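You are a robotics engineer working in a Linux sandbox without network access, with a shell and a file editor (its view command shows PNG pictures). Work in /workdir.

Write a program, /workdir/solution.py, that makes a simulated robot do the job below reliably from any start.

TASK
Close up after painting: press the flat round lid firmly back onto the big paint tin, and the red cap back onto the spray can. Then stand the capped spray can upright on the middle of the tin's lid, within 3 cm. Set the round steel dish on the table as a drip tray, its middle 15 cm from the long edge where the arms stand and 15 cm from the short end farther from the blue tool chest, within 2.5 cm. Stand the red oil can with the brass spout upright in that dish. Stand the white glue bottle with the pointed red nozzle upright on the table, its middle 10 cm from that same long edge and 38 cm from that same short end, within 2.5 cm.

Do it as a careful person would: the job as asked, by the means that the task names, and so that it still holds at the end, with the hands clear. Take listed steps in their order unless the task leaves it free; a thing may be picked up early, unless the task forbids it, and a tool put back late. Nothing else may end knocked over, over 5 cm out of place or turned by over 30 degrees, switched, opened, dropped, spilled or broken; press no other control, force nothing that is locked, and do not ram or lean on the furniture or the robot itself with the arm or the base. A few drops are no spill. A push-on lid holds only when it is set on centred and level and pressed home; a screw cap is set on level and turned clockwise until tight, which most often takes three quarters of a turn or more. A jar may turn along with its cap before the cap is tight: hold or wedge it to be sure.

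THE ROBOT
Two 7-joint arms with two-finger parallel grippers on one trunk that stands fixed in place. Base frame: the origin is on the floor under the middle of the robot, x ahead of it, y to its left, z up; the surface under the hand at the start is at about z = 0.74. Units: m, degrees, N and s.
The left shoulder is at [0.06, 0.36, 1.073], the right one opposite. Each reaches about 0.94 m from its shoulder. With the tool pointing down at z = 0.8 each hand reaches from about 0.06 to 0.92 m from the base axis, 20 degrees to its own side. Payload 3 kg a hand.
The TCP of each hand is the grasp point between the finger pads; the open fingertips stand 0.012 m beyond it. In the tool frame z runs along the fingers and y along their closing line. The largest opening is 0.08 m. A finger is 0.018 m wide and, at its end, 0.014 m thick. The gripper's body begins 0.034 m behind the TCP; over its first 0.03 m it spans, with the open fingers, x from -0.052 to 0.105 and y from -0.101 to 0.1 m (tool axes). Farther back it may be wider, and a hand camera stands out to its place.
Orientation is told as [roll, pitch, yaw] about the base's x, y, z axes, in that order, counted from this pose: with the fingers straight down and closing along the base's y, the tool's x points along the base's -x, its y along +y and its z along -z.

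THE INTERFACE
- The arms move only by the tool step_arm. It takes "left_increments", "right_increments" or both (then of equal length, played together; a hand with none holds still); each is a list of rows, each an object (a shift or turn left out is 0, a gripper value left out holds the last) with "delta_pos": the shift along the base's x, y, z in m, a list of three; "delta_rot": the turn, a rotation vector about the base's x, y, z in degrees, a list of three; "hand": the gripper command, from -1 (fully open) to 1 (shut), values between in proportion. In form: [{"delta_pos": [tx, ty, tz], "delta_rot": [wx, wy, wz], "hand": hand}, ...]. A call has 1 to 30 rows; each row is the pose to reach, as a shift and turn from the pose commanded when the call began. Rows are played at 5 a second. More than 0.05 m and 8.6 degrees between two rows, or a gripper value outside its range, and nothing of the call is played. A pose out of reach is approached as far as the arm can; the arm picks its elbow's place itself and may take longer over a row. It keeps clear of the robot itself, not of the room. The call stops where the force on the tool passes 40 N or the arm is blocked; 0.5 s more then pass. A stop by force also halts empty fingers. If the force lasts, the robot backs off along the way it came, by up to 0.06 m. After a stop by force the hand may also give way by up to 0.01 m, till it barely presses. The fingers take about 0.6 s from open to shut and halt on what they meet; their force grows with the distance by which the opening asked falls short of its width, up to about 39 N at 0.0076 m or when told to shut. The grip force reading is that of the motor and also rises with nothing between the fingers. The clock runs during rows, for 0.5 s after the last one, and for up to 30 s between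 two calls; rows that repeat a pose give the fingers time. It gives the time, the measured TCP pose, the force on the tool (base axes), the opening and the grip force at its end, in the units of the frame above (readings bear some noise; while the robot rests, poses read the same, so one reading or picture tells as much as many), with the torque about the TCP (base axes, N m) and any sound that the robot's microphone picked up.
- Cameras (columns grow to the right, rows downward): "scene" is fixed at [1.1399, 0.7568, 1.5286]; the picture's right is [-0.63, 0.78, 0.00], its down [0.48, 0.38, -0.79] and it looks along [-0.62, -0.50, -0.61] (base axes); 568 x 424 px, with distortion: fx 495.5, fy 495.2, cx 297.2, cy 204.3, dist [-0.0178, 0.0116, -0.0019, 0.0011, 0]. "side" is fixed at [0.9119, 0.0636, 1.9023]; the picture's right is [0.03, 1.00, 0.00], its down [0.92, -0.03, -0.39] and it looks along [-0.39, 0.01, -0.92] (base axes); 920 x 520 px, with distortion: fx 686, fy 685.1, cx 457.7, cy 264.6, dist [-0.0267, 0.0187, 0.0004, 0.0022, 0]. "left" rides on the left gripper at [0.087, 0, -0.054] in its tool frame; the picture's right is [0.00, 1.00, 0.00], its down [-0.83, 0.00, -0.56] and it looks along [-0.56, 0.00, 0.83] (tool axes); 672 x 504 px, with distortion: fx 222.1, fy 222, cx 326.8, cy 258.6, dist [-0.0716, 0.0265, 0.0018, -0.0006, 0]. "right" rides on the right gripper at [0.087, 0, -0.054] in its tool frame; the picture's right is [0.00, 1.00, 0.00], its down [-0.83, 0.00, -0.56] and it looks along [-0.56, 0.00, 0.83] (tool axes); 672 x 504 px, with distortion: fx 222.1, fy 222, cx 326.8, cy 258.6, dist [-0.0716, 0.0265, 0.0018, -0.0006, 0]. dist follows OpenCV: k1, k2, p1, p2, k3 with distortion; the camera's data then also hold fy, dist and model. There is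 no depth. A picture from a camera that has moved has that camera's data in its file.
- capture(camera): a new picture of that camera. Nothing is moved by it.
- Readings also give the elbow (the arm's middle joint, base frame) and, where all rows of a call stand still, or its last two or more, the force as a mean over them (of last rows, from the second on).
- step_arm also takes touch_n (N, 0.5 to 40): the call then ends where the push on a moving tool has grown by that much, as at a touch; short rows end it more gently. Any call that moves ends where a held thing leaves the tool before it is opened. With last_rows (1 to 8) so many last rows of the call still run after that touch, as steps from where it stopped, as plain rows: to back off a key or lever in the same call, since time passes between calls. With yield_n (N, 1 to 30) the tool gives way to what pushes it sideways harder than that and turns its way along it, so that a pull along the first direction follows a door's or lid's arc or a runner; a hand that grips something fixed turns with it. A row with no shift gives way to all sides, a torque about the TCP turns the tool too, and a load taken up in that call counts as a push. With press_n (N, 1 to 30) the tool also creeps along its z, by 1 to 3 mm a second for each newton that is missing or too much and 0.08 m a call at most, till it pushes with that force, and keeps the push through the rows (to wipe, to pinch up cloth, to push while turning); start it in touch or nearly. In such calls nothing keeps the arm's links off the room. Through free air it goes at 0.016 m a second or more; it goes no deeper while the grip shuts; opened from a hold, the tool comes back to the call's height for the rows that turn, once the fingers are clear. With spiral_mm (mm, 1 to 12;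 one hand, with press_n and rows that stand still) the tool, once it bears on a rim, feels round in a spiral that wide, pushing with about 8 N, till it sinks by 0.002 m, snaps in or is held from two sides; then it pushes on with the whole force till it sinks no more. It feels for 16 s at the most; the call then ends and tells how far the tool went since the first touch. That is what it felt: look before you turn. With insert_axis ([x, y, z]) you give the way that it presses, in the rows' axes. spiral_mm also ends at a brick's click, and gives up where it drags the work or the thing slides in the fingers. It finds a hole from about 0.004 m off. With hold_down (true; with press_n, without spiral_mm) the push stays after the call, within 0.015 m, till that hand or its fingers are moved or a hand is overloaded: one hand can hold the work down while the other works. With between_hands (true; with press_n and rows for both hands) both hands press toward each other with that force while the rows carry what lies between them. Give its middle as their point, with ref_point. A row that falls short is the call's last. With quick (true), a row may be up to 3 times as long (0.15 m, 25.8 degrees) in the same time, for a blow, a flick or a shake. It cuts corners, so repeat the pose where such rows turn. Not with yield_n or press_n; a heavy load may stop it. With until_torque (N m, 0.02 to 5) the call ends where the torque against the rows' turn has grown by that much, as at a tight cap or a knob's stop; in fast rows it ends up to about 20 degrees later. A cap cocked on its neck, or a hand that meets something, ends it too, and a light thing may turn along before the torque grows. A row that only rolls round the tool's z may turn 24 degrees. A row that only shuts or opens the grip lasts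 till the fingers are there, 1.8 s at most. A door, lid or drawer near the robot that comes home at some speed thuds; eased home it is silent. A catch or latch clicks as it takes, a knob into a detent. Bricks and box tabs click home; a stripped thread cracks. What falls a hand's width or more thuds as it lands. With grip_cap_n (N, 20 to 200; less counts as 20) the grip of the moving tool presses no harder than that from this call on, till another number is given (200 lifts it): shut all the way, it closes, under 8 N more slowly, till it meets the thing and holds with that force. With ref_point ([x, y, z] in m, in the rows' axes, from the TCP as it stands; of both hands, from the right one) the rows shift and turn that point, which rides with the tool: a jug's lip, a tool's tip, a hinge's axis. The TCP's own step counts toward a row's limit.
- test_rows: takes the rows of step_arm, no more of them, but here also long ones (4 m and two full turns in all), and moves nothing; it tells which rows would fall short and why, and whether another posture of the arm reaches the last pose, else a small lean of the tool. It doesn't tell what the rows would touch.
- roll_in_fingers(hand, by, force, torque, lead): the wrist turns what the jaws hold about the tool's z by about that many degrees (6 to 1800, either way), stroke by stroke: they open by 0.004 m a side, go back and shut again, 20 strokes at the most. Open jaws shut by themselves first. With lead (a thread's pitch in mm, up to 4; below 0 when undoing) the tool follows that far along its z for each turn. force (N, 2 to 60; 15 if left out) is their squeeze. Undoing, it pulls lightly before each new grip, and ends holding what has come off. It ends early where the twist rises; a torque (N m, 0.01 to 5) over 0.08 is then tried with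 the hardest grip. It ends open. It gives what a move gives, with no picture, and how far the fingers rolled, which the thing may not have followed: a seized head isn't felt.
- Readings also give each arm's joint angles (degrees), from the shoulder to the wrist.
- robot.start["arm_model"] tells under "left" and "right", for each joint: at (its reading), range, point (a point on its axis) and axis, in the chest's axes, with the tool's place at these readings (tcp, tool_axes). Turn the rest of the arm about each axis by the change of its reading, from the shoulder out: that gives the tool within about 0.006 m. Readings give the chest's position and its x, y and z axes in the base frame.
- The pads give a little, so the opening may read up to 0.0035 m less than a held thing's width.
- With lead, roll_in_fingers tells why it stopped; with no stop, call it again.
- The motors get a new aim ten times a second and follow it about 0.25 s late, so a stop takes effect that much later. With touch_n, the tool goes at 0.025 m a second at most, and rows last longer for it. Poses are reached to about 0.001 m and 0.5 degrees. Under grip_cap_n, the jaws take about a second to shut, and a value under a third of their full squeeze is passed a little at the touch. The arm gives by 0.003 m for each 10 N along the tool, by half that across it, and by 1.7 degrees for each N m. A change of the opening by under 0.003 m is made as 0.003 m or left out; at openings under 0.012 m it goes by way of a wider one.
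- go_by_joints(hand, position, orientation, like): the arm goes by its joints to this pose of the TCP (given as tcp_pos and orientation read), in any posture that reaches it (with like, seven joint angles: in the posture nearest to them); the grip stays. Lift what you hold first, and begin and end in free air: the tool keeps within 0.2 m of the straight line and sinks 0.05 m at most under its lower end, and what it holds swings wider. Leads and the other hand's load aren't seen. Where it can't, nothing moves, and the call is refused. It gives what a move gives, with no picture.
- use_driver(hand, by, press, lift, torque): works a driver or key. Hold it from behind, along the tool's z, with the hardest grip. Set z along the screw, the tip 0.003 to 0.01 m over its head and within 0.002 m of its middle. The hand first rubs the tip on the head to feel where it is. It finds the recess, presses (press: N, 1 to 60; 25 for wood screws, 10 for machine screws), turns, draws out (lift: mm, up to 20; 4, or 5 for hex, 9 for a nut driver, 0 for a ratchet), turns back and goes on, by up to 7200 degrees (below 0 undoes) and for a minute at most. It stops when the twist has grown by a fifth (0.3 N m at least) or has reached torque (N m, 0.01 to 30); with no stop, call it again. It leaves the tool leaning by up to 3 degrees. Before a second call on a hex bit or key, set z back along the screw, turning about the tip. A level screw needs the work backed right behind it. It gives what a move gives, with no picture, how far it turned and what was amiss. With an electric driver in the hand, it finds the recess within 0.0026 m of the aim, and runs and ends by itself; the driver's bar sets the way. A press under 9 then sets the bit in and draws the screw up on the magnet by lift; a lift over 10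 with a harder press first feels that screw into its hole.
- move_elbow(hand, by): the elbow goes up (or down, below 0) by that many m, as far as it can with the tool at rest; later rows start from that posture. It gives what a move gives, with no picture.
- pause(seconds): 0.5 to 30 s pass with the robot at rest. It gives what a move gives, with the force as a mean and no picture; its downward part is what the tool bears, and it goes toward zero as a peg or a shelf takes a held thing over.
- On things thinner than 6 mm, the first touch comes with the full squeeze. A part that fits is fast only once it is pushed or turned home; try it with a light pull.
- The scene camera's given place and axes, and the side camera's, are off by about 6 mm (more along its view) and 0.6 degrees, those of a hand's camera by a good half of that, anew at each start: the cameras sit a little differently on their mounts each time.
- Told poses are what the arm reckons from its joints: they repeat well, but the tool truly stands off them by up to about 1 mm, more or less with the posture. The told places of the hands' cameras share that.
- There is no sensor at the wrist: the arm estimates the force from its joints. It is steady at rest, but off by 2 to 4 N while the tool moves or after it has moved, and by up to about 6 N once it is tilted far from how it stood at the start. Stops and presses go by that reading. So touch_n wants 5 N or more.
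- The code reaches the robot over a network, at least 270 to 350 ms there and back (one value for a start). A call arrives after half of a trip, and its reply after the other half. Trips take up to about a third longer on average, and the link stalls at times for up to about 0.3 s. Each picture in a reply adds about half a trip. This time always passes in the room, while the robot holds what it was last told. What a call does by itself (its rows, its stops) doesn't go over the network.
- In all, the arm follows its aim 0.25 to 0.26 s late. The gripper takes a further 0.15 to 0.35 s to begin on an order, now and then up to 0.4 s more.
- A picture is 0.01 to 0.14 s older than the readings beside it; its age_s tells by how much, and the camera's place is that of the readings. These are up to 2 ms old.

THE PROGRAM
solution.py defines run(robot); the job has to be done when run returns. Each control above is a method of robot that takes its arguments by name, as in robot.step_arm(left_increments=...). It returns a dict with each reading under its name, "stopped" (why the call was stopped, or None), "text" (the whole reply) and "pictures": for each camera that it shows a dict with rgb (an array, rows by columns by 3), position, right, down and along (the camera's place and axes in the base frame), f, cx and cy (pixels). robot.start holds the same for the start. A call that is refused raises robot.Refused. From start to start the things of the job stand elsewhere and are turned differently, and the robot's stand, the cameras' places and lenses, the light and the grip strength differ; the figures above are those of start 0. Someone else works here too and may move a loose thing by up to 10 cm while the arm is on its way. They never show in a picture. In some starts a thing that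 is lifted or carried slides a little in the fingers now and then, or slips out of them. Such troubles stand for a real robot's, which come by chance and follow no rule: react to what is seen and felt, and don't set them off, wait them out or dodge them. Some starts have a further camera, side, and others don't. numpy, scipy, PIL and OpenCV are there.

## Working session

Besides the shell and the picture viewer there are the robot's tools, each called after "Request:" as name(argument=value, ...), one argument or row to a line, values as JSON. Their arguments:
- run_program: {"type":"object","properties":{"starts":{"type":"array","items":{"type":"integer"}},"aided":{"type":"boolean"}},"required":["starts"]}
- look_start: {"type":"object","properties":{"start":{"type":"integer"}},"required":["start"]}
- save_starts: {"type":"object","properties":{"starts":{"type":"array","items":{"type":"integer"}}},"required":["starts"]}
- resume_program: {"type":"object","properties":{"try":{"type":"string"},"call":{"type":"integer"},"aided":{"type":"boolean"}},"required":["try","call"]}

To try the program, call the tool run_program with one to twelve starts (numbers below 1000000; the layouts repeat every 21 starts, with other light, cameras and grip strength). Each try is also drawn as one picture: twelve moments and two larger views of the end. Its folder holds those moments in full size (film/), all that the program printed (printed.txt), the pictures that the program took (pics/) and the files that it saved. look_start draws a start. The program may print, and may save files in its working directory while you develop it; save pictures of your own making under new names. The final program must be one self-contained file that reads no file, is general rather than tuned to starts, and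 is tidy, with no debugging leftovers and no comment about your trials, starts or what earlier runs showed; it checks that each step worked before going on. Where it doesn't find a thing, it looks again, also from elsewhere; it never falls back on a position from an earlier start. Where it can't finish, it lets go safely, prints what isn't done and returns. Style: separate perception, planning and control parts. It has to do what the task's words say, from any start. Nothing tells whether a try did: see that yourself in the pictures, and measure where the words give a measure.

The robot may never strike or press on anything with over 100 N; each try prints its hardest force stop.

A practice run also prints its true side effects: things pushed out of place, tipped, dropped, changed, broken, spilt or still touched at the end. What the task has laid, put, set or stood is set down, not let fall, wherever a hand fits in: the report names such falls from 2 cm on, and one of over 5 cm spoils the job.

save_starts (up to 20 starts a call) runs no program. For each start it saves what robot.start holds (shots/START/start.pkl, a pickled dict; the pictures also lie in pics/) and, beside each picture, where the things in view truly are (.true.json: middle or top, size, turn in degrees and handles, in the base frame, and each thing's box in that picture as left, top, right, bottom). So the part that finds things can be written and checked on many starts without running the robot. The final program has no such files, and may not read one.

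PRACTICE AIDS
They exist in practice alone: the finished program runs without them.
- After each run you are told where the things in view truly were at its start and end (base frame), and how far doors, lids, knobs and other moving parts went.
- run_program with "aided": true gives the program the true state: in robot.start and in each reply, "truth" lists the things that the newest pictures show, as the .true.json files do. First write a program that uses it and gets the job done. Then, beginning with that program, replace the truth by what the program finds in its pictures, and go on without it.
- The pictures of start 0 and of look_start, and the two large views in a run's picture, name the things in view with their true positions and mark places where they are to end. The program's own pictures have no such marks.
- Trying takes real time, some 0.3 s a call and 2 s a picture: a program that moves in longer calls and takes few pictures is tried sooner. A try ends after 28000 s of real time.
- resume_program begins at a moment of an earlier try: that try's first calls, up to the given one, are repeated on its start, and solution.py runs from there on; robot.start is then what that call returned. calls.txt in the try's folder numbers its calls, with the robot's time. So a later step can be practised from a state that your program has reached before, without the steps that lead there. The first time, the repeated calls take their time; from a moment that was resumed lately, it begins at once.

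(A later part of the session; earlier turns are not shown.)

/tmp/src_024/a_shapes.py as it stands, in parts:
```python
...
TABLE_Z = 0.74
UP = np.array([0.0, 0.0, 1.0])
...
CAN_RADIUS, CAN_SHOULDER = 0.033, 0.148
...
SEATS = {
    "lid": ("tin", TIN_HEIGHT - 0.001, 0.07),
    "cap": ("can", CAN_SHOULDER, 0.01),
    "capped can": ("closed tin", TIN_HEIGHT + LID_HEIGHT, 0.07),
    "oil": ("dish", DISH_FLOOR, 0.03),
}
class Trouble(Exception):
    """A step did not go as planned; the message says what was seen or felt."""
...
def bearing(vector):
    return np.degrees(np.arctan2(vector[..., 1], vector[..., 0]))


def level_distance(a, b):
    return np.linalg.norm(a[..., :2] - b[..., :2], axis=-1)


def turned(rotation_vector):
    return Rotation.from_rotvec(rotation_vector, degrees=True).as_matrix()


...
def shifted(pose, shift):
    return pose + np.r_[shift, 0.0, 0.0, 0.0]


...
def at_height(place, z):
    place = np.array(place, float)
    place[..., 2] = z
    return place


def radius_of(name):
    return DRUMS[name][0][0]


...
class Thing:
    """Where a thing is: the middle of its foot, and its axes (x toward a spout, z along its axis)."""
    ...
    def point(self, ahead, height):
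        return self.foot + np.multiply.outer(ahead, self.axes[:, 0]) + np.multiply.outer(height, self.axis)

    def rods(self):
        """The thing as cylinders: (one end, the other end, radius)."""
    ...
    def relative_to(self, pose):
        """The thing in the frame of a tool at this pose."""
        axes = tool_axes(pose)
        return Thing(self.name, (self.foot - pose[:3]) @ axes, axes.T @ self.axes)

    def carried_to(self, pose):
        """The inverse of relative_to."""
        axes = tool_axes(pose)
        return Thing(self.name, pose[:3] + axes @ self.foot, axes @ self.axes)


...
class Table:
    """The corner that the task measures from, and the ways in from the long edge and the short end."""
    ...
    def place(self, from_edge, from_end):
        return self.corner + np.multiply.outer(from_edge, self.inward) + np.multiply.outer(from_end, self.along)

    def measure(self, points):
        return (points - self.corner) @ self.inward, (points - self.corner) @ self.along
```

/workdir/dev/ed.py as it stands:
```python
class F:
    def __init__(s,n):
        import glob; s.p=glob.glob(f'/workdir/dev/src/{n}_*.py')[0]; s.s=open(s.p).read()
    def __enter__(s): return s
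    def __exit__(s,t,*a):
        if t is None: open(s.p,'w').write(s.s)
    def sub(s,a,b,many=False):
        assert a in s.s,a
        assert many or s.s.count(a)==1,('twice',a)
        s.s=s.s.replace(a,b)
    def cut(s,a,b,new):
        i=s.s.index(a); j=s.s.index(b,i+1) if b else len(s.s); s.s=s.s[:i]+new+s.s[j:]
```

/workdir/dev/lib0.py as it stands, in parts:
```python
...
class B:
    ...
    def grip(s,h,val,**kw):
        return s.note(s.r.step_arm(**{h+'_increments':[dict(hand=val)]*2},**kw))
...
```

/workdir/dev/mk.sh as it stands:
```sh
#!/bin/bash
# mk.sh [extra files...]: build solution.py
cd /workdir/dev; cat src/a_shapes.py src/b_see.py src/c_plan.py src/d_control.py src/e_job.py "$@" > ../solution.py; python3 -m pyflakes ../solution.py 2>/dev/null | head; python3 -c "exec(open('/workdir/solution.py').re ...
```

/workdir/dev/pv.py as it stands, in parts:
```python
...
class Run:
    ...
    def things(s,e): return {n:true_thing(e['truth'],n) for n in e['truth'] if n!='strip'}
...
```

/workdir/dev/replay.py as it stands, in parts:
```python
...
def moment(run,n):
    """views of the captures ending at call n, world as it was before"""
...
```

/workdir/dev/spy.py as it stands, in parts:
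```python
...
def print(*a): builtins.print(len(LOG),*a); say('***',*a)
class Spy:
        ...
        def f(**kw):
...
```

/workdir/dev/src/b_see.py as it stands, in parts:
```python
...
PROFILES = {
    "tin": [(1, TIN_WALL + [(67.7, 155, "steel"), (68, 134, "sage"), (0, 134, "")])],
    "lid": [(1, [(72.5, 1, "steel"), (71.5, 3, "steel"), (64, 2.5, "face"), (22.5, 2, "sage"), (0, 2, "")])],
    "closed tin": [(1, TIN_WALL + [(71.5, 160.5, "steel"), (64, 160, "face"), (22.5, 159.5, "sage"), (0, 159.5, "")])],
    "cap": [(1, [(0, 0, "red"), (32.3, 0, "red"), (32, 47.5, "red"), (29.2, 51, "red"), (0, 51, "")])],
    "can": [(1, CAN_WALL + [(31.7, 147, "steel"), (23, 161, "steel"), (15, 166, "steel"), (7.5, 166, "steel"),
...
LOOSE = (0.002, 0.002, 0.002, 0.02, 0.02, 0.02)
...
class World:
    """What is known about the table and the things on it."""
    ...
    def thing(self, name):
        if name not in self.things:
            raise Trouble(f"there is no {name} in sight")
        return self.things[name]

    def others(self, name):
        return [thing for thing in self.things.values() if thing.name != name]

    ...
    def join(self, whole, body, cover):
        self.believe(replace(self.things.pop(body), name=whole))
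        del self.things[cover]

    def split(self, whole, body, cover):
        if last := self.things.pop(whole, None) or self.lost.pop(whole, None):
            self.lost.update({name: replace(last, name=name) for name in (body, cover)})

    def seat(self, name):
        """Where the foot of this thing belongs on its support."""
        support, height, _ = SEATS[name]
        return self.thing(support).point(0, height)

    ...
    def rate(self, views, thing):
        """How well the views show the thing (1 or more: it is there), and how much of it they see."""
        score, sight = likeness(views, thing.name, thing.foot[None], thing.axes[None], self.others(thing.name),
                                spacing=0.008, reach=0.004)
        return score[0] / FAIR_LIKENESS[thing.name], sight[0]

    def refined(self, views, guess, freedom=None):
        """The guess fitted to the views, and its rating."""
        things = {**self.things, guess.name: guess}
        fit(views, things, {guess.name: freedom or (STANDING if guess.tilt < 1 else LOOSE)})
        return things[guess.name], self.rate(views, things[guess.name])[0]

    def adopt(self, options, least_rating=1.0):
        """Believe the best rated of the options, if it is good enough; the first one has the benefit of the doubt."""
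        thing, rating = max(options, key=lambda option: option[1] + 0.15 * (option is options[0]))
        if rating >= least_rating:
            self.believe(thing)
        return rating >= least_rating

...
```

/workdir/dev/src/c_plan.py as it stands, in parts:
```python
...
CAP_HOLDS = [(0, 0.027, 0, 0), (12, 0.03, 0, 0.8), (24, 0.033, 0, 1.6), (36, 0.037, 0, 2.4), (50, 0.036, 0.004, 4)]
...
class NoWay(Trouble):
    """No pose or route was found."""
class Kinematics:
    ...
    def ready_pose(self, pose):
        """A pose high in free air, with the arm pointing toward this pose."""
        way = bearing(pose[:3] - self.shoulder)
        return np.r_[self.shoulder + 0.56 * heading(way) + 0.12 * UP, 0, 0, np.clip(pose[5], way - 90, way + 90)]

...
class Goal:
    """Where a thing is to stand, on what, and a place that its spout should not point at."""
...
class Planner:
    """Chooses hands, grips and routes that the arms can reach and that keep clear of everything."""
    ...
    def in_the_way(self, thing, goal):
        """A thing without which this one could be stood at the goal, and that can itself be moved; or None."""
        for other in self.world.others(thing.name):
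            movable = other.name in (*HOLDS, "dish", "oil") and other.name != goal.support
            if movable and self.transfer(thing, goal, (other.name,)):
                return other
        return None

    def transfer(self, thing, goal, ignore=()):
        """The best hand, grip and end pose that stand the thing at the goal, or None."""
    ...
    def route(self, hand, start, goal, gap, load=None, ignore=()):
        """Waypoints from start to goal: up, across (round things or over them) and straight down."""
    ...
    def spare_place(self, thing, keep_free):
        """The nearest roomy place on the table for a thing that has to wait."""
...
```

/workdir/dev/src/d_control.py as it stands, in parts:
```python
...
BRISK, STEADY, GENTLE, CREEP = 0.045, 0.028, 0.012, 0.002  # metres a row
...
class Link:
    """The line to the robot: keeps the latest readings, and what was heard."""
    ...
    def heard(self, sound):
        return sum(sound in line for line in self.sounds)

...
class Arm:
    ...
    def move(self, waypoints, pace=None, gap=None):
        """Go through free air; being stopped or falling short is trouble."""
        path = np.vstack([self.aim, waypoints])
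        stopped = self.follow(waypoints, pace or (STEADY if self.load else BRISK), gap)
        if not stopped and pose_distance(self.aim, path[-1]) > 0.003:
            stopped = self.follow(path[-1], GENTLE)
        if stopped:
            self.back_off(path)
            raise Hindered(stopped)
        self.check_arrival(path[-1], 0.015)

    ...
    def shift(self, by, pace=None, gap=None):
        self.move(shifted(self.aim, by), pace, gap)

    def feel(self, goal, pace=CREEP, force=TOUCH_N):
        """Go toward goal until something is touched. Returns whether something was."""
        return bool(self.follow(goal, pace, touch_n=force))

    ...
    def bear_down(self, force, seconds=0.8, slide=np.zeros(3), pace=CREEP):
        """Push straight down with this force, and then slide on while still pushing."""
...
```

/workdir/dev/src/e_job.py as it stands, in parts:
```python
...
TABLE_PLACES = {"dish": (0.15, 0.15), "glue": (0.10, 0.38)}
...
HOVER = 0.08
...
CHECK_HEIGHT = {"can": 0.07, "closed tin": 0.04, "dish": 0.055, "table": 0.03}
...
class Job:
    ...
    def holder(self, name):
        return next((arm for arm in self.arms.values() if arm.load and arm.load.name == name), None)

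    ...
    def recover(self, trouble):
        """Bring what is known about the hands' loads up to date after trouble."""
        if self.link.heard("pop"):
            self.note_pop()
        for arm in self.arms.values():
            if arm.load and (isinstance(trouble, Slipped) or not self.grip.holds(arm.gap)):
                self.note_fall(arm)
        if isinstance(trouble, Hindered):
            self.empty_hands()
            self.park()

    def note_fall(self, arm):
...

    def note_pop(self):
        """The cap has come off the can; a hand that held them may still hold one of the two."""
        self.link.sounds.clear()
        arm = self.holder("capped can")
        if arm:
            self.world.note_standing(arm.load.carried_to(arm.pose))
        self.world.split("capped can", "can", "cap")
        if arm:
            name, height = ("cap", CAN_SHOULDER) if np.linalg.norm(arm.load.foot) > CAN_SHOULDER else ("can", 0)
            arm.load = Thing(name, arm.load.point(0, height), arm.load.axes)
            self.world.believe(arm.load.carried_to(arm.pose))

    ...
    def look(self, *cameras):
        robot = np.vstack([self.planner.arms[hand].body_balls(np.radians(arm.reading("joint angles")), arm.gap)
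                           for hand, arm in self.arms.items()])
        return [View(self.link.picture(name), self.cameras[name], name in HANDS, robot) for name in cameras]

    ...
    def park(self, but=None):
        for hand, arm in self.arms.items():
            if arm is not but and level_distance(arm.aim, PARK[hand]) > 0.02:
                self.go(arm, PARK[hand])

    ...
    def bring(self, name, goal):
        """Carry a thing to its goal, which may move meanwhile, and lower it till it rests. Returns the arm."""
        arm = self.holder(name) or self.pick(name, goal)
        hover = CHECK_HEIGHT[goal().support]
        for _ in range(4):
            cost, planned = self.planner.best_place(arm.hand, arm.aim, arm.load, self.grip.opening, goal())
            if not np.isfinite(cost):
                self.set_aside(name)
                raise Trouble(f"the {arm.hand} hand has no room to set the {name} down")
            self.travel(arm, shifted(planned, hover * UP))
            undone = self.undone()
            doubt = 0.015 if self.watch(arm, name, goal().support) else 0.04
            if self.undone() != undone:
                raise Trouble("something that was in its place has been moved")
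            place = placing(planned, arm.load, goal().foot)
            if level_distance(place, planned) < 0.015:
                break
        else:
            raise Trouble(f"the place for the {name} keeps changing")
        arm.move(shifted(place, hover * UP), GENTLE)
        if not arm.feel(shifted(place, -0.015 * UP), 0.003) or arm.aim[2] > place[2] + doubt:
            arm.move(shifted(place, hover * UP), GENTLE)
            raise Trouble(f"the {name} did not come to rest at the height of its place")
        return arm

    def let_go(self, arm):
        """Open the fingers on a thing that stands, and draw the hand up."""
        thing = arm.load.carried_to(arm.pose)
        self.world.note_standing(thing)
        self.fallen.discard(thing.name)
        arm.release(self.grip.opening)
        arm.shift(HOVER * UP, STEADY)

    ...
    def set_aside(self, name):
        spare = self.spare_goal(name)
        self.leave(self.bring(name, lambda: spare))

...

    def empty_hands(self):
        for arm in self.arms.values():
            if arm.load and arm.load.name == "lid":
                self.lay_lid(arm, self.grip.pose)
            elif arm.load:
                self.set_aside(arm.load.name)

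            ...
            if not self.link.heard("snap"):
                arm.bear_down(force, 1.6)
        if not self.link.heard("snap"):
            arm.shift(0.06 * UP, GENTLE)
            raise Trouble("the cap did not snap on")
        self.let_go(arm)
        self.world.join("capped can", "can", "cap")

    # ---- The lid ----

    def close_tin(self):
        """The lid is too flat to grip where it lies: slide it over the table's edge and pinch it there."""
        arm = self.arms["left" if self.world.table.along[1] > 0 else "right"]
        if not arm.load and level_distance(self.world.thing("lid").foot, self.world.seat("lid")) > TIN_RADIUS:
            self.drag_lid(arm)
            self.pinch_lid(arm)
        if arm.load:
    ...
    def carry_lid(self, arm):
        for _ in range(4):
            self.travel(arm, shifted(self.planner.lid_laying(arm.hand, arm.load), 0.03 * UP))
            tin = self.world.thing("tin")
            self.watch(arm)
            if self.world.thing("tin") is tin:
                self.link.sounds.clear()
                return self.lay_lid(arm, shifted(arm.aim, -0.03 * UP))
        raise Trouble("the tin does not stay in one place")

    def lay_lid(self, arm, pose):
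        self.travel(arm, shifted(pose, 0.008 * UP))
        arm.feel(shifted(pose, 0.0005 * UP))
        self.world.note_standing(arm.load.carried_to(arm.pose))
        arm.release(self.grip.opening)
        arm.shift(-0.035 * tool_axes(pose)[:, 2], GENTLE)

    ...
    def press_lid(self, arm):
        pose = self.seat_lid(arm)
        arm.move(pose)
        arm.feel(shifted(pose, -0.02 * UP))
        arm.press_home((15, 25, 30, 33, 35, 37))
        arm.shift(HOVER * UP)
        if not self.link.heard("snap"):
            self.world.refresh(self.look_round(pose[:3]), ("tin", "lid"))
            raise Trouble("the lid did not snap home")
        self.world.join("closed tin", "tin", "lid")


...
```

View /workdir/runs/030_start78/film.png

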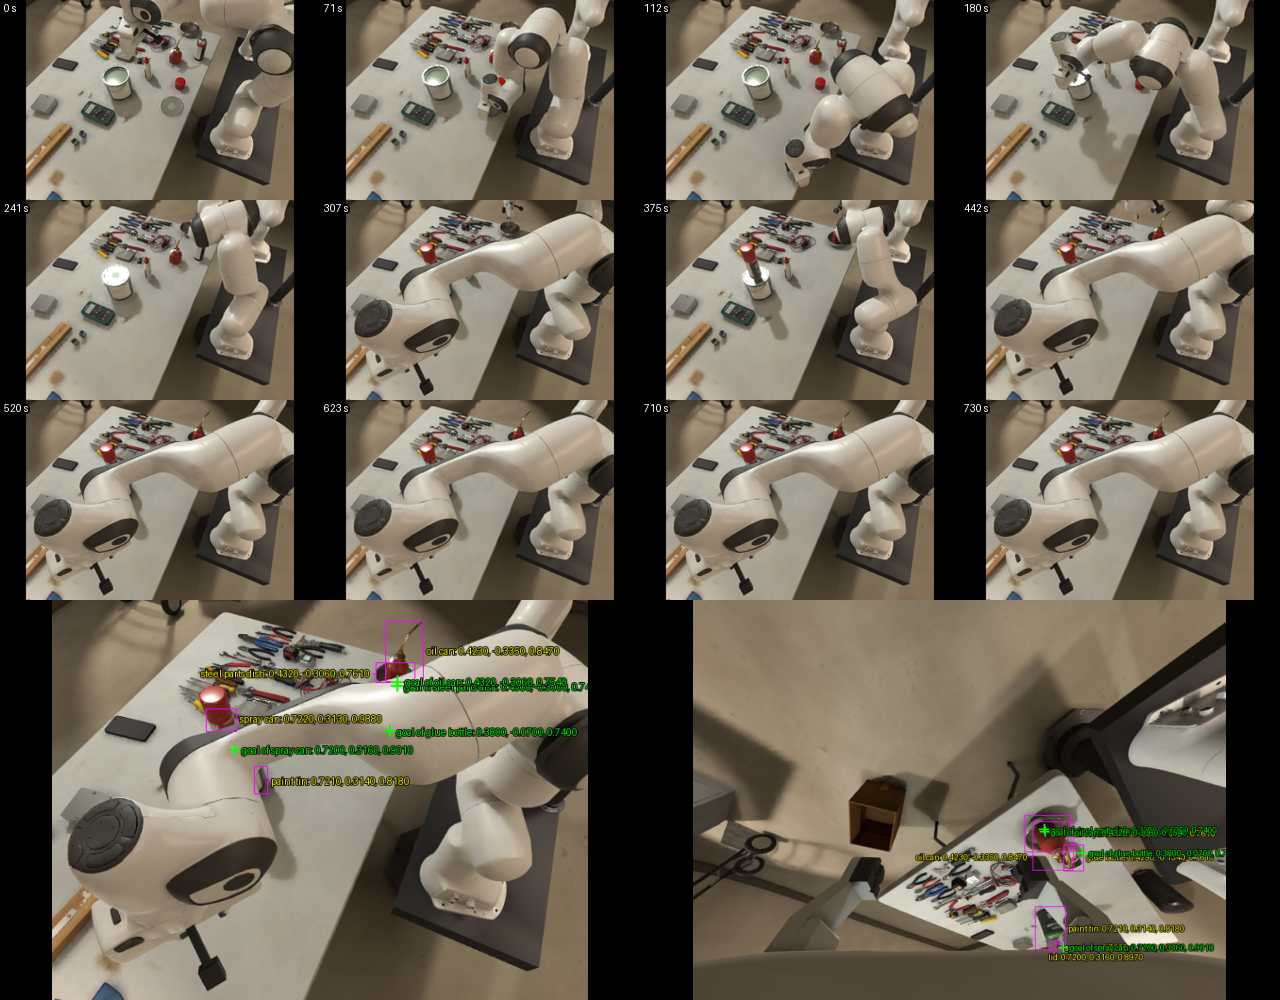

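```bash
cd /workdir/dev; nproc; cat > cover.py <<'E'
"""share of fallen poses along the carry paths for which a transfer + route exists"""
from replay import *
import sys,multiprocessing as mp,collections
def cases(name):
    out=[]
    for d in sorted(glob.glob('/workdir/runs/027*')+glob.glob('/workdir/runs/016*'))[:21]:
        D=pickle.load(open(d+'/log.pkl','rb')); rng=np.random.default_rng(int(d[-2:]))
        e=next(e for e in D['log'] if any(l[0]==name for l in e['load'].values()))
        W=World(); W.table=Table(*D['table']); W.clutter=D['clutter'].astype(np.float32); W.things={a:Thing(a,*b) for a,b in e['belief'].items()}
        goal=Goal(W.table.place(*TABLE_PLACES[name])) if name in TABLE_PLACES else Goal(W.seat(name),SEATS[name][0])
        P=Planner(D['start'],W); a=W.things[name].foot; k=0
        while k<N:
            foot=at_height(a+rng.uniform(0,1)*(goal.foot-a)+rng.normal(0,0.02,3),TABLE_Z+radius_of(name)*PROFILES[name][0][0])
            spin={'glue':90,'oil':rng.choice([83,-83])}.get(name,0)
            t=Thing(name,foot,turned(rng.uniform(0,360)*UP)@turned([0,90,0])@turned(spin*UP))
            pts=np.array([np.r_[p,r] for x,y,r in t.rods() for p in np.linspace(x,y,4)])
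            room=[level_distance(pts,o.foot)-radius_of(o.name)-pts[:,3] for o in W.others(name)]
            if np.min(room)<0 or min(W.table.measure(t.point(0,0.07 if name!='cap' else 0.025)))<0.01: continue
            out.append((d[-2:],D['start'],D['table'],D['clutter'],e['belief'],t.foot,t.axes,goal.foot,goal.support,name)); k+=1
    return out
def one(c):
    s,start,table,clutter,belief,foot,axes,gf,gs,name=c
    W=World(); W.table=Table(*table); W.clutter=clutter.astype(np.float32); W.things={a:Thing(a,*b) for a,b in belief.items()}
    t=W.things[name]=Thing(name,foot,axes); P=Planner(start,W); goal=Goal(gf,gs); how='direct'
    tr=P.transfer(t,goal)
    if tr is None:
        o=P.in_the_way(t,goal); keep=[gf,*(W.table.place(*p) for p in TABLE_PLACES.values())]
        if o and P.transfer(o,P.spare_place(o,keep+[o.foot])): return 'move '+o.name
        goal=P.spare_place(t,keep+[foot]); tr=P.transfer(t,goal); how='spare'
        if tr is None: return 'NONE'
    try:
        P.route(tr.hand,P.arms[tr.hand].ready_pose(tr.grip.pose),shifted(tr.grip.pose,HOVER*UP),tr.grip.opening)
    except NoWay: return 'NOROUTE in'
    try:
        load=t.relative_to(tr.grip.pose)
        P.route(tr.hand,tr.grip.pose,shifted(tr.place,CHECK_HEIGHT[goal.support]*UP),tr.grip.width,load)
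    except NoWay: return 'NOROUTE carry'
    return how
N=6
if __name__=='__main__':
    for name in sys.argv[1:]:
        C=cases(name); t0=time.time()
        with mp.Pool() as p: R=p.map(one,C,1)
        print(name,collections.Counter(R),round(time.time()-t0))
        for i,(c,r) in enumerate(zip(C,R)):
            if r[0]=='N': print('   ',i,c[0],r,c[5][:2],'axis %.0f'%bearing(c[6][:,2]))
E
OMP_NUM_THREADS=1 timeout 570 python3 cover.py glue oil 'capped can' cap
```

```text
2
glue Counter({'direct': 72, 'NONE': 50, 'move oil': 4}) 45
    0 40 NONE [0.627 0.002] axis -28
    1 40 NONE [0.738 0.043] axis 40
    8 41 NONE [0.601 0.001] axis -26
    10 41 NONE [0.62  0.048] axis -37
    11 41 NONE [0.808 0.199] axis -76
    17 42 NONE [0.619 0.156] axis 3
    19 43 NONE [0.617 0.009] axis -16
    23 43 NONE [0.771 0.164] axis 18
    24 44 NONE [0.759 0.243] axis -51
    25 44 NONE [0.726 0.234] axis -16
    27 44 NONE [0.565 0.063] axis -56
    31 45 NONE [0.592 0.039] axis -134
    32 45 NONE [0.555 0.045] axis -68
    37 46 NONE [0.611 0.077] axis -97
    40 46 NONE [0.661 0.111] axis -36
    41 46 NONE [0.645 0.055] axis 16
    46 47 NONE [ 0.601 -0.008] axis -101
    48 48 NONE [0.761 0.163] axis -49
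    53 48 NONE [0.838 0.192] axis 167
    54 49 NONE [0.732 0.09 ] axis 5
    56 49 NONE [0.703 0.061] axis 7
    57 49 NONE [0.735 0.141] axis 142
    59 49 NONE [ 0.638 -0.014] axis 23
    61 50 NONE [0.764 0.165] axis -5
    65 50 NONE [0.563 0.066] axis -114
    67 51 NONE [ 0.612 -0.001] axis -33
    70 51 NONE [0.693 0.081] axis 61
    72 52 NONE [0.627 0.096] axis -11
    73 52 NONE [0.678 0.116] axis -37
    75 52 NONE [0.677 0.157] axis -49
    76 52 NONE [0.678 0.126] axis 91
    80 53 NONE [0.736 0.159] axis -37
    82 53 NONE [0.841 0.235] axis -40
    86 54 NONE [ 0.584 -0.048] axis -64
    87 54 NONE [ 0.519 -0.055] axis -63
    88 54 NONE [0.713 0.05 ] axis -17
    90 55 NONE [0.476 0.011] axis -89
    94 55 NONE [0.791 0.182] axis 64
    95 55 NONE [0.707 0.184] axis 117
    97 56 NONE [ 0.616 -0.031] axis 11
    106 57 NONE [ 0.368 -0.07 ] axis -36
    108 58 NONE [0.637 0.063] axis 51
    110 58 NONE [0.634 0.101] axis -21
    113 58 NONE [0.734 0.193] axis 98
    114 59 NONE [0.71  0.071] axis 58
    115 59 NONE [0.792 0.158] axis 153
    117 59 NONE [0.811 0.081] axis 44
    119 59 NONE [ 0.619 -0.029] axis 7
    121 60 NONE [ 0.524 -0.074] axis -116
    125 60 NONE [0.659 0.173] axis 74
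oil Counter({'direct': 116, 'NONE': 7, 'move glue': 3}) 64
    0 40 NONE [ 0.702 -0.126] axis 40
    22 43 NONE [ 0.667 -0.062] axis 1
    30 45 NONE [0.677 0.032] axis -104
    54 49 NONE [ 0.728 -0.076] axis 5
    55 49 NONE [ 0.721 -0.132] axis 7
    59 49 NONE [ 0.733 -0.057] axis -28
    117 59 NONE [ 0.695 -0.048] axis 2
capped can Counter({'direct': 106, 'NONE': 8, 'NOROUTE carry': 6, 'move oil': 4, 'move glue': 2}) 84
    18 43 NONE [0.772 0.268] axis -16
    33 45 NONE [0.689 0.238] axis 35
    54 49 NONE [0.847 0.158] axis 7
    55 49 NOROUTE carry [ 0.659 -0.061] axis 142
    56 49 NOROUTE carry [ 0.678 -0.06 ] axis 153
    59 49 NOROUTE carry [ 0.649 -0.06 ] axis 96
    67 51 NOROUTE carry [0.668 0.136] axis -79
    71 51 NOROUTE carry [ 0.492 -0.045] axis 93
    72 52 NONE [0.729 0.307] axis -11
    79 53 NONE [0.63  0.228] axis 29
    96 56 NONE [0.626 0.196] axis 11
    104 57 NOROUTE carry [ 0.453 -0.117] axis -56
    116 59 NONE [0.765 0.22 ] axis 1
    118 59 NONE [0.712 0.185] axis 2
cap Counter({'direct': 66, 'NONE': 32, 'move oil': 26, 'NOROUTE carry': 1, 'NOROUTE in': 1}) 50
    8 41 NONE [0.57 0.18] axis -76
    10 41 NONE [0.582 0.153] axis 91
    12 42 NONE [0.43  0.004] axis -9
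    16 42 NONE [0.473 0.025] axis -70
    22 43 NONE [0.519 0.127] axis -142
    23 43 NONE [0.516 0.111] axis -180
    24 44 NONE [0.557 0.22 ] axis -51
    25 44 NONE [0.537 0.216] axis -16
    28 44 NONE [0.568 0.198] axis -34
    30 45 NONE [0.565 0.071] axis -79
    34 45 NONE [0.578 0.119] axis -90
    42 47 NONE [0.476 0.122] axis -90
    45 47 NONE [0.487 0.033] axis -101
    47 47 NOROUTE carry [0.485 0.101] axis 34
    48 48 NONE [0.511 0.141] axis -49
    49 48 NONE [0.538 0.143] axis 167
    54 49 NONE [0.639 0.069] axis 5
    61 50 NONE [0.571 0.266] axis -38
    62 50 NONE [0.524 0.24 ] axis -133
    64 50 NONE [0.537 0.193] axis 5
    67 51 NONE [0.521 0.073] axis -142
    92 55 NONE [0.514 0.147] axis 64
    94 55 NONE [0.516 0.17 ] axis 49
    97 56 NONE [0.479 0.127] axis -161
    98 56 NONE [0.504 0.138] axis -87
    101 56 NONE [0.465 0.152] axis -55
    107 57 NONE [ 0.377 -0.063] axis -38
    109 58 NONE [0.39  0.073] axis -168
    112 58 NONE [0.37  0.045] axis 176
    113 58 NONE [0.403 0.032] axis -45
    118 59 NOROUTE in [0.564 0.193] axis -159
    120 60 NONE [0.475 0.106] axis -162
    121 60 NONE [0.515 0.133] axis -171
    122 60 NONE [0.477 0.104] axis -153
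```

```bash
cd /workdir/dev; python3 - <<'E'
from ed import F
with F('c') as f:
    f.cut('SIDE_HOLD = ','# Room to leave','''SIDE_HOLDS = [(90, 0.13, 0.006, 5), (90, 0.1, 0.006, 5.5), (105, 0.1, 0.012, 7)]
HOLDS = {
    "cap": (0.065, CAP_HOLDS + [(70, 0.032, 0.006, 7), (90, 0.03, 0.004, 7)]),
    "capped can": (0.065, [(slant, CAN_SHOULDER + height, short, cost) for slant, height, short, cost in CAP_HOLDS]
                   + SIDE_HOLDS),
    "can": (0.065, [(50, 0.141, 0, 0), (60, 0.141, 0, 0.3), *SIDE_HOLDS]),
    "glue": (0.029, [(slant, 0.1405, 0, ((slant - 25) / 42) ** 2) for slant in (38, 48, 60, 75, 90, 105)]),
}
''')
E
sed -i "s/if r\[0\]=='N': print/if r[0]=='N' and name!='x': print/" cover.py
OMP_NUM_THREADS=1 timeout 570 python3 cover.py glue 'capped can' cap
```

```text
glue Counter({'direct': 111, 'NONE': 15}) 58
    11 41 NONE [0.808 0.199] axis -76
    23 43 NONE [0.771 0.164] axis 18
    48 48 NONE [0.761 0.163] axis -49
    53 48 NONE [0.838 0.192] axis 167
    54 49 NONE [0.732 0.09 ] axis 5
    61 50 NONE [0.764 0.165] axis -5
    80 53 NONE [0.736 0.159] axis -37
    82 53 NONE [0.841 0.235] axis -40
    88 54 NONE [0.713 0.05 ] axis -17
    94 55 NONE [0.791 0.182] axis 64
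    95 55 NONE [0.707 0.184] axis 117
    108 58 NONE [0.637 0.063] axis 51
    113 58 NONE [0.734 0.193] axis 98
    117 59 NONE [0.811 0.081] axis 44
    125 60 NONE [0.659 0.173] axis 74
capped can Counter({'direct': 109, 'NONE': 7, 'NOROUTE carry': 6, 'move oil': 2, 'move glue': 2}) 80
    18 43 NONE [0.772 0.268] axis -16
    33 45 NONE [0.689 0.238] axis 35
    54 49 NONE [0.847 0.158] axis 7
    55 49 NOROUTE carry [ 0.659 -0.061] axis 142
    56 49 NOROUTE carry [ 0.678 -0.06 ] axis 153
    59 49 NOROUTE carry [ 0.649 -0.06 ] axis 96
    67 51 NOROUTE carry [0.668 0.136] axis -79
    71 51 NOROUTE carry [ 0.492 -0.045] axis 93
    72 52 NONE [0.729 0.307] axis -11
    79 53 NONE [0.63  0.228] axis 29
    96 56 NONE [0.626 0.196] axis 11
    104 57 NOROUTE carry [ 0.453 -0.117] axis -56
    116 59 NONE [0.765 0.22 ] axis 1
cap Counter({'direct': 84, 'NONE': 20, 'move oil': 20, 'NOROUTE carry': 1, 'NOROUTE in': 1}) 57
    8 41 NONE [0.57 0.18] axis -76
    10 41 NONE [0.582 0.153] axis 91
    12 42 NONE [0.43  0.004] axis -9
    16 42 NONE [0.473 0.025] axis -70
    22 43 NONE [0.519 0.127] axis -142
    23 43 NONE [0.516 0.111] axis -180
    28 44 NONE [0.568 0.198] axis -34
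    47 47 NOROUTE carry [0.485 0.101] axis 34
    48 48 NONE [0.511 0.141] axis -49
    49 48 NONE [0.538 0.143] axis 167
    62 50 NONE [0.524 0.24 ] axis -133
    64 50 NONE [0.537 0.193] axis 5
    92 55 NONE [0.514 0.147] axis 64
    94 55 NONE [0.516 0.17 ] axis 49
    97 56 NONE [0.479 0.127] axis -161
    107 57 NONE [ 0.377 -0.063] axis -38
    109 58 NONE [0.39  0.073] axis -168
    112 58 NONE [0.37  0.045] axis 176
    113 58 NONE [0.403 0.032] axis -45
    118 59 NOROUTE in [0.564 0.193] axis -159
    120 60 NONE [0.475 0.106] axis -162
    122 60 NONE [0.477 0.104] axis -153
```

```bash
cd /workdir/dev; python3 - <<'E'
from replay import *
for n in (98,101):
    views,W,e,D=moment('030_start77',n)
    cap=W.things['cap']; can=W.things['can']
    print([v.name for v in views],W.rate(views,can))
    hung=Thing('can',cap.point(0,-CAN_SHOULDER),cap.axes); print('hung can',W.rate(views,hung),W.refined(views,hung,LOOSE)[1])
# normal cases: cap hovering over the standing can
for d in sorted(glob.glob('/workdir/runs/030*')):
    L=pickle.load(open(d+'/log.pkl','rb'))['log']
    n=[e['n'] for e in L if e['name']=='capture' and e['tag']=='cap_can/bring']
    n=next(k for k in n if k+1 not in n)
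    views,W,e,D=moment(d.split('/')[-1],n); cap=W.things['cap']; hung=Thing('can',cap.point(0,-CAN_SHOULDER),cap.axes)
    print(d[-2:],len(views),np.round(W.rate(views,W.things['can']),2),np.round(W.rate(views,hung),2))
E
```

```text
['left', 'scene', 'side'] (np.float64(0.48295459178936817), np.float64(2.363930261657535))
hung can (np.float64(0.9762458007049043), np.float64(1.2430108319436382)) 0.9821299372760217Traceback (most recent call last):
  File "<stdin>", line 4, in <module>
KeyError: 'can'
```

```bash
cd /workdir/dev; python3 - <<'E'
from replay import *
def both(views,W):
    cap=W.things['cap']; hung=Thing('can',cap.point(0,-CAN_SHOULDER),cap.axes)
    return np.round([W.rate(views,W.things['can'])[0],W.rate(views,hung)[0]],2)
views,W,e,D=moment('030_start77',98); print('attached',both(views,W),both(views[:2],W))
for d in sorted(glob.glob('/workdir/runs/030*')+glob.glob('/workdir/runs/027*')):
    L=pickle.load(open(d+'/log.pkl','rb'))['log']
    n=[e['n'] for e in L if e['name']=='capture' and e['tag']=='cap_can/bring']
    n=next(k for k in n if k+1 not in n)
    views,W,e,D=moment(d.split('/')[-1],n)
    print(d[-2:],len(views),both(views,W),both(views[:2],W))
E
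```

```text
attached [0.48 0.98] [0.37 0.84]
52 3 [1.29 0.09] [1.37 0.15]
53 3 [1.13 0.09] [1.21 0.18]
54 3 [1.25 0.01] [1.21 0.01]
55 3 [ 1.47 -0.1 ] [ 1.61 -0.11]
56 3 [1.17 0.04] [1.08 0.05]
57 3 [ 1.15 -0.02] [1.24 0.02]
58 3 [ 0.97 -0.03] [ 0.97 -0.04]
59 3 [1.09 0.68] [1.17 0.77]
60 3 [ 1.24 -0.11] [ 1.24 -0.08]
61 3 [ 1.08 -0.  ] [ 1.06 -0.01]
62 3 [1.38 0.03] [1.45 0.18]
63 3 [1.2  0.03] [1.11 0.02]
19 3 [ 1.16 -0.  ] [1.12 0.  ]
50 3 [ 1.48 -0.02] [ 1.56 -0.02]
55 3 [ 1.34 -0.18] [ 1.5 -0.2]
57 3 [ 1.16 -0.02] [1.25 0.02]
68 3 [1.24 0.14] [1.22 0.17]
74 3 [ 1.22 -0.13] [ 1.37 -0.15]
76 3 [ 1.33 -0.07] [ 1.41 -0.07]
77 3 [ 1.11 -0.02] [ 1.06 -0.02]
78 3 [1.07 0.  ] [ 1.07 -0.  ]
79 3 [ 1.31 -0.04] [ 1.37 -0.05]
80 3 [ 1.34 -0.18] [ 1.44 -0.24]
81 3 [ 1.32 -0.06] [1.31 0.  ]
```

```bash
cd /workdir/dev; python3 - <<'E'
from ed import F
with F('c') as f:
    f.sub('''other.name in (*HOLDS, "dish", "oil") and other.name != goal.support''','''other.name in (*HOLDS, "oil") or (other.name == "dish" and goal.support != "dish")''')
with F('d') as f:
    f.sub('pace or (STEADY if self.load else BRISK)','pace or (GENTLE if self.load else BRISK)')
with F('e') as f:
    f.sub('''        if isinstance(trouble, Hindered):
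            self.empty_hands()
            self.park()
''','''        if self.holder("cap") and "can" in self.world.lost:
            self.look_under_cap(self.holder("cap"))
        if isinstance(trouble, (Hindered, NoWay)):
            self.empty_hands()
            self.park()
''')
    f.sub('''    def note_pop(self):''','''    def look_under_cap(self, arm):
        """See whether the lifted cap is on after all, and has taken the can along."""
        load = Thing("can", arm.load.point(0, -CAN_SHOULDER), arm.load.axes)
        can = load.carried_to(arm.pose)
        if self.world.adopt([self.world.refined(self.look(arm.hand, *self.fixed_cameras), can, LOOSE)], 0.6):
            self.world.join("capped can", "can", "cap")
            arm.load = replace(load, name="capped can")

    def note_pop(self):''')
    f.sub('''                self.set_aside(name)
                raise Trouble(f"the {arm.hand} hand has no room to set''','''                raise NoWay(f"the {arm.hand} hand has no room to set''')
    f.cut('    def empty_hands(self):','    # ---- The lid ----','''    def put_down(self, arm):
        """Lower the load, if there is one, onto what is right below it."""
        if arm.load:
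            height = arm.load.carried_to(arm.aim).foot[2] - TABLE_Z
            if arm.feel(shifted(arm.aim, -(height + 0.02) * UP), 0.005):
                self.let_go(arm)

    def empty_hands(self):
        for arm in self.arms.values():
            try:
                if arm.load and arm.load.name == "lid":
                    self.lay_lid(arm, self.grip.pose)
                elif arm.load:
                    self.set_aside(arm.load.name)
            except (Hindered, NoWay):
                self.put_down(arm)
                raise

    def give_up(self):
        """Set down whatever is still held, and take the hands clear."""
        put_downs = [functools.partial(self.put_down, arm) for arm in self.arms.values()]
        for action in (self.empty_hands, *put_downs, self.park):
            with contextlib.suppress(Trouble):
                action()

    # ---- The cap ----

    def cap_can(self):
        if self.world.thing("can").tilt > 5:
            self.empty_hands()
            self.set_aside("can")
        arm = self.bring("cap", lambda: self.goal("cap"))
        for force in (22, 30):
            arm.bear_down(force, 1.6)
            if self.link.heard("snap"):
                self.let_go(arm)
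                return self.world.join("capped can", "can", "cap")
        arm.shift(0.06 * UP)
        raise Trouble("the cap did not snap on")

''')
    f.sub('''                self.link.sounds.clear()
                return self.lay_lid''','''                return self.lay_lid''')
    f.sub('''        self.world.join("closed tin", "tin", "lid")
''','''        self.link.sounds.clear()
        self.world.join("closed tin", "tin", "lid")
''')
    f.sub('''        arm.move(shifted(place, hover * UP), GENTLE)
        if not''','''        arm.move(shifted(place, hover * UP))
        if not''')
    f.sub('''            arm.move(shifted(place, hover * UP), GENTLE)''','''            arm.move(shifted(place, hover * UP))''')
E
grep -n "GENTLE\|STEADY" src/e_job.py; grep -h "heard" ../runs/0[23]*/say.txt | sed 's/.*step_arm//; s/.*pause//' | sort | uniq -c | sort -rn | head -30
```

```text
271:                arm.move([shifted(grip.pose, rise * UP) for rise in (HOVER, HOVER / 2)], STEADY)
318:        arm.shift(HOVER * UP, STEADY)
417:            arm.bear_down(10, 0.6, slide + 0.15 * (slide @ table.along) * table.along, GENTLE)
431:        arm.move(shifted(pinch, -0.026 * ahead), GENTLE)
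436:            arm.shift(-0.055 * ahead, GENTLE)
453:        arm.shift(-0.035 * tool_axes(pose)[:, 2], GENTLE)
     54  cap_can ['heard: snap']
     52  close_tin/press_lid ['heard: snap']
     14  close_tin/press_lid/seat_lid ['heard: snap']
      1  recover/note_fall ['heard: thud']
      1  find_lost_things/look_round/park/go ['heard: thud']
      1  cap_can/bring ['heard: snap']
      1  bring/travel ['heard: thud']
      1  bring/pick ['heard: thud']
```

```bash
cd /workdir/dev; python3 - <<'E'
from ed import F
with F('e') as f:
    f.sub('''                return self.world.join("capped can", "can", "cap")
''','''                self.world.join("capped can", "can", "cap")
                return
''')
    f.sub('''                return self.lay_lid(arm, shifted(arm.aim, -0.03 * UP))
''','''                self.lay_lid(arm, shifted(arm.aim, -0.03 * UP))
                return
''')
E
cat > deaf.py <<'E'


# ---------------- harness: miss the cap's snap, knock the glue over
def DROP_NAMES(rng): return [('glue',),('cap','glue')][rng.integers(2)]
_heard=Link.heard
def heard(self,sound):
    if sound=='snap' and 'closed tin' in JOB.world.things and DROP and DROP.setdefault('deaf',bool(DROP['rng'].integers(2))): return 0
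    return _heard(self,sound)
Link.heard=heard
E
./mk.sh spy.py drop.py deaf.py
```

```text
2072 ../solution.py
```

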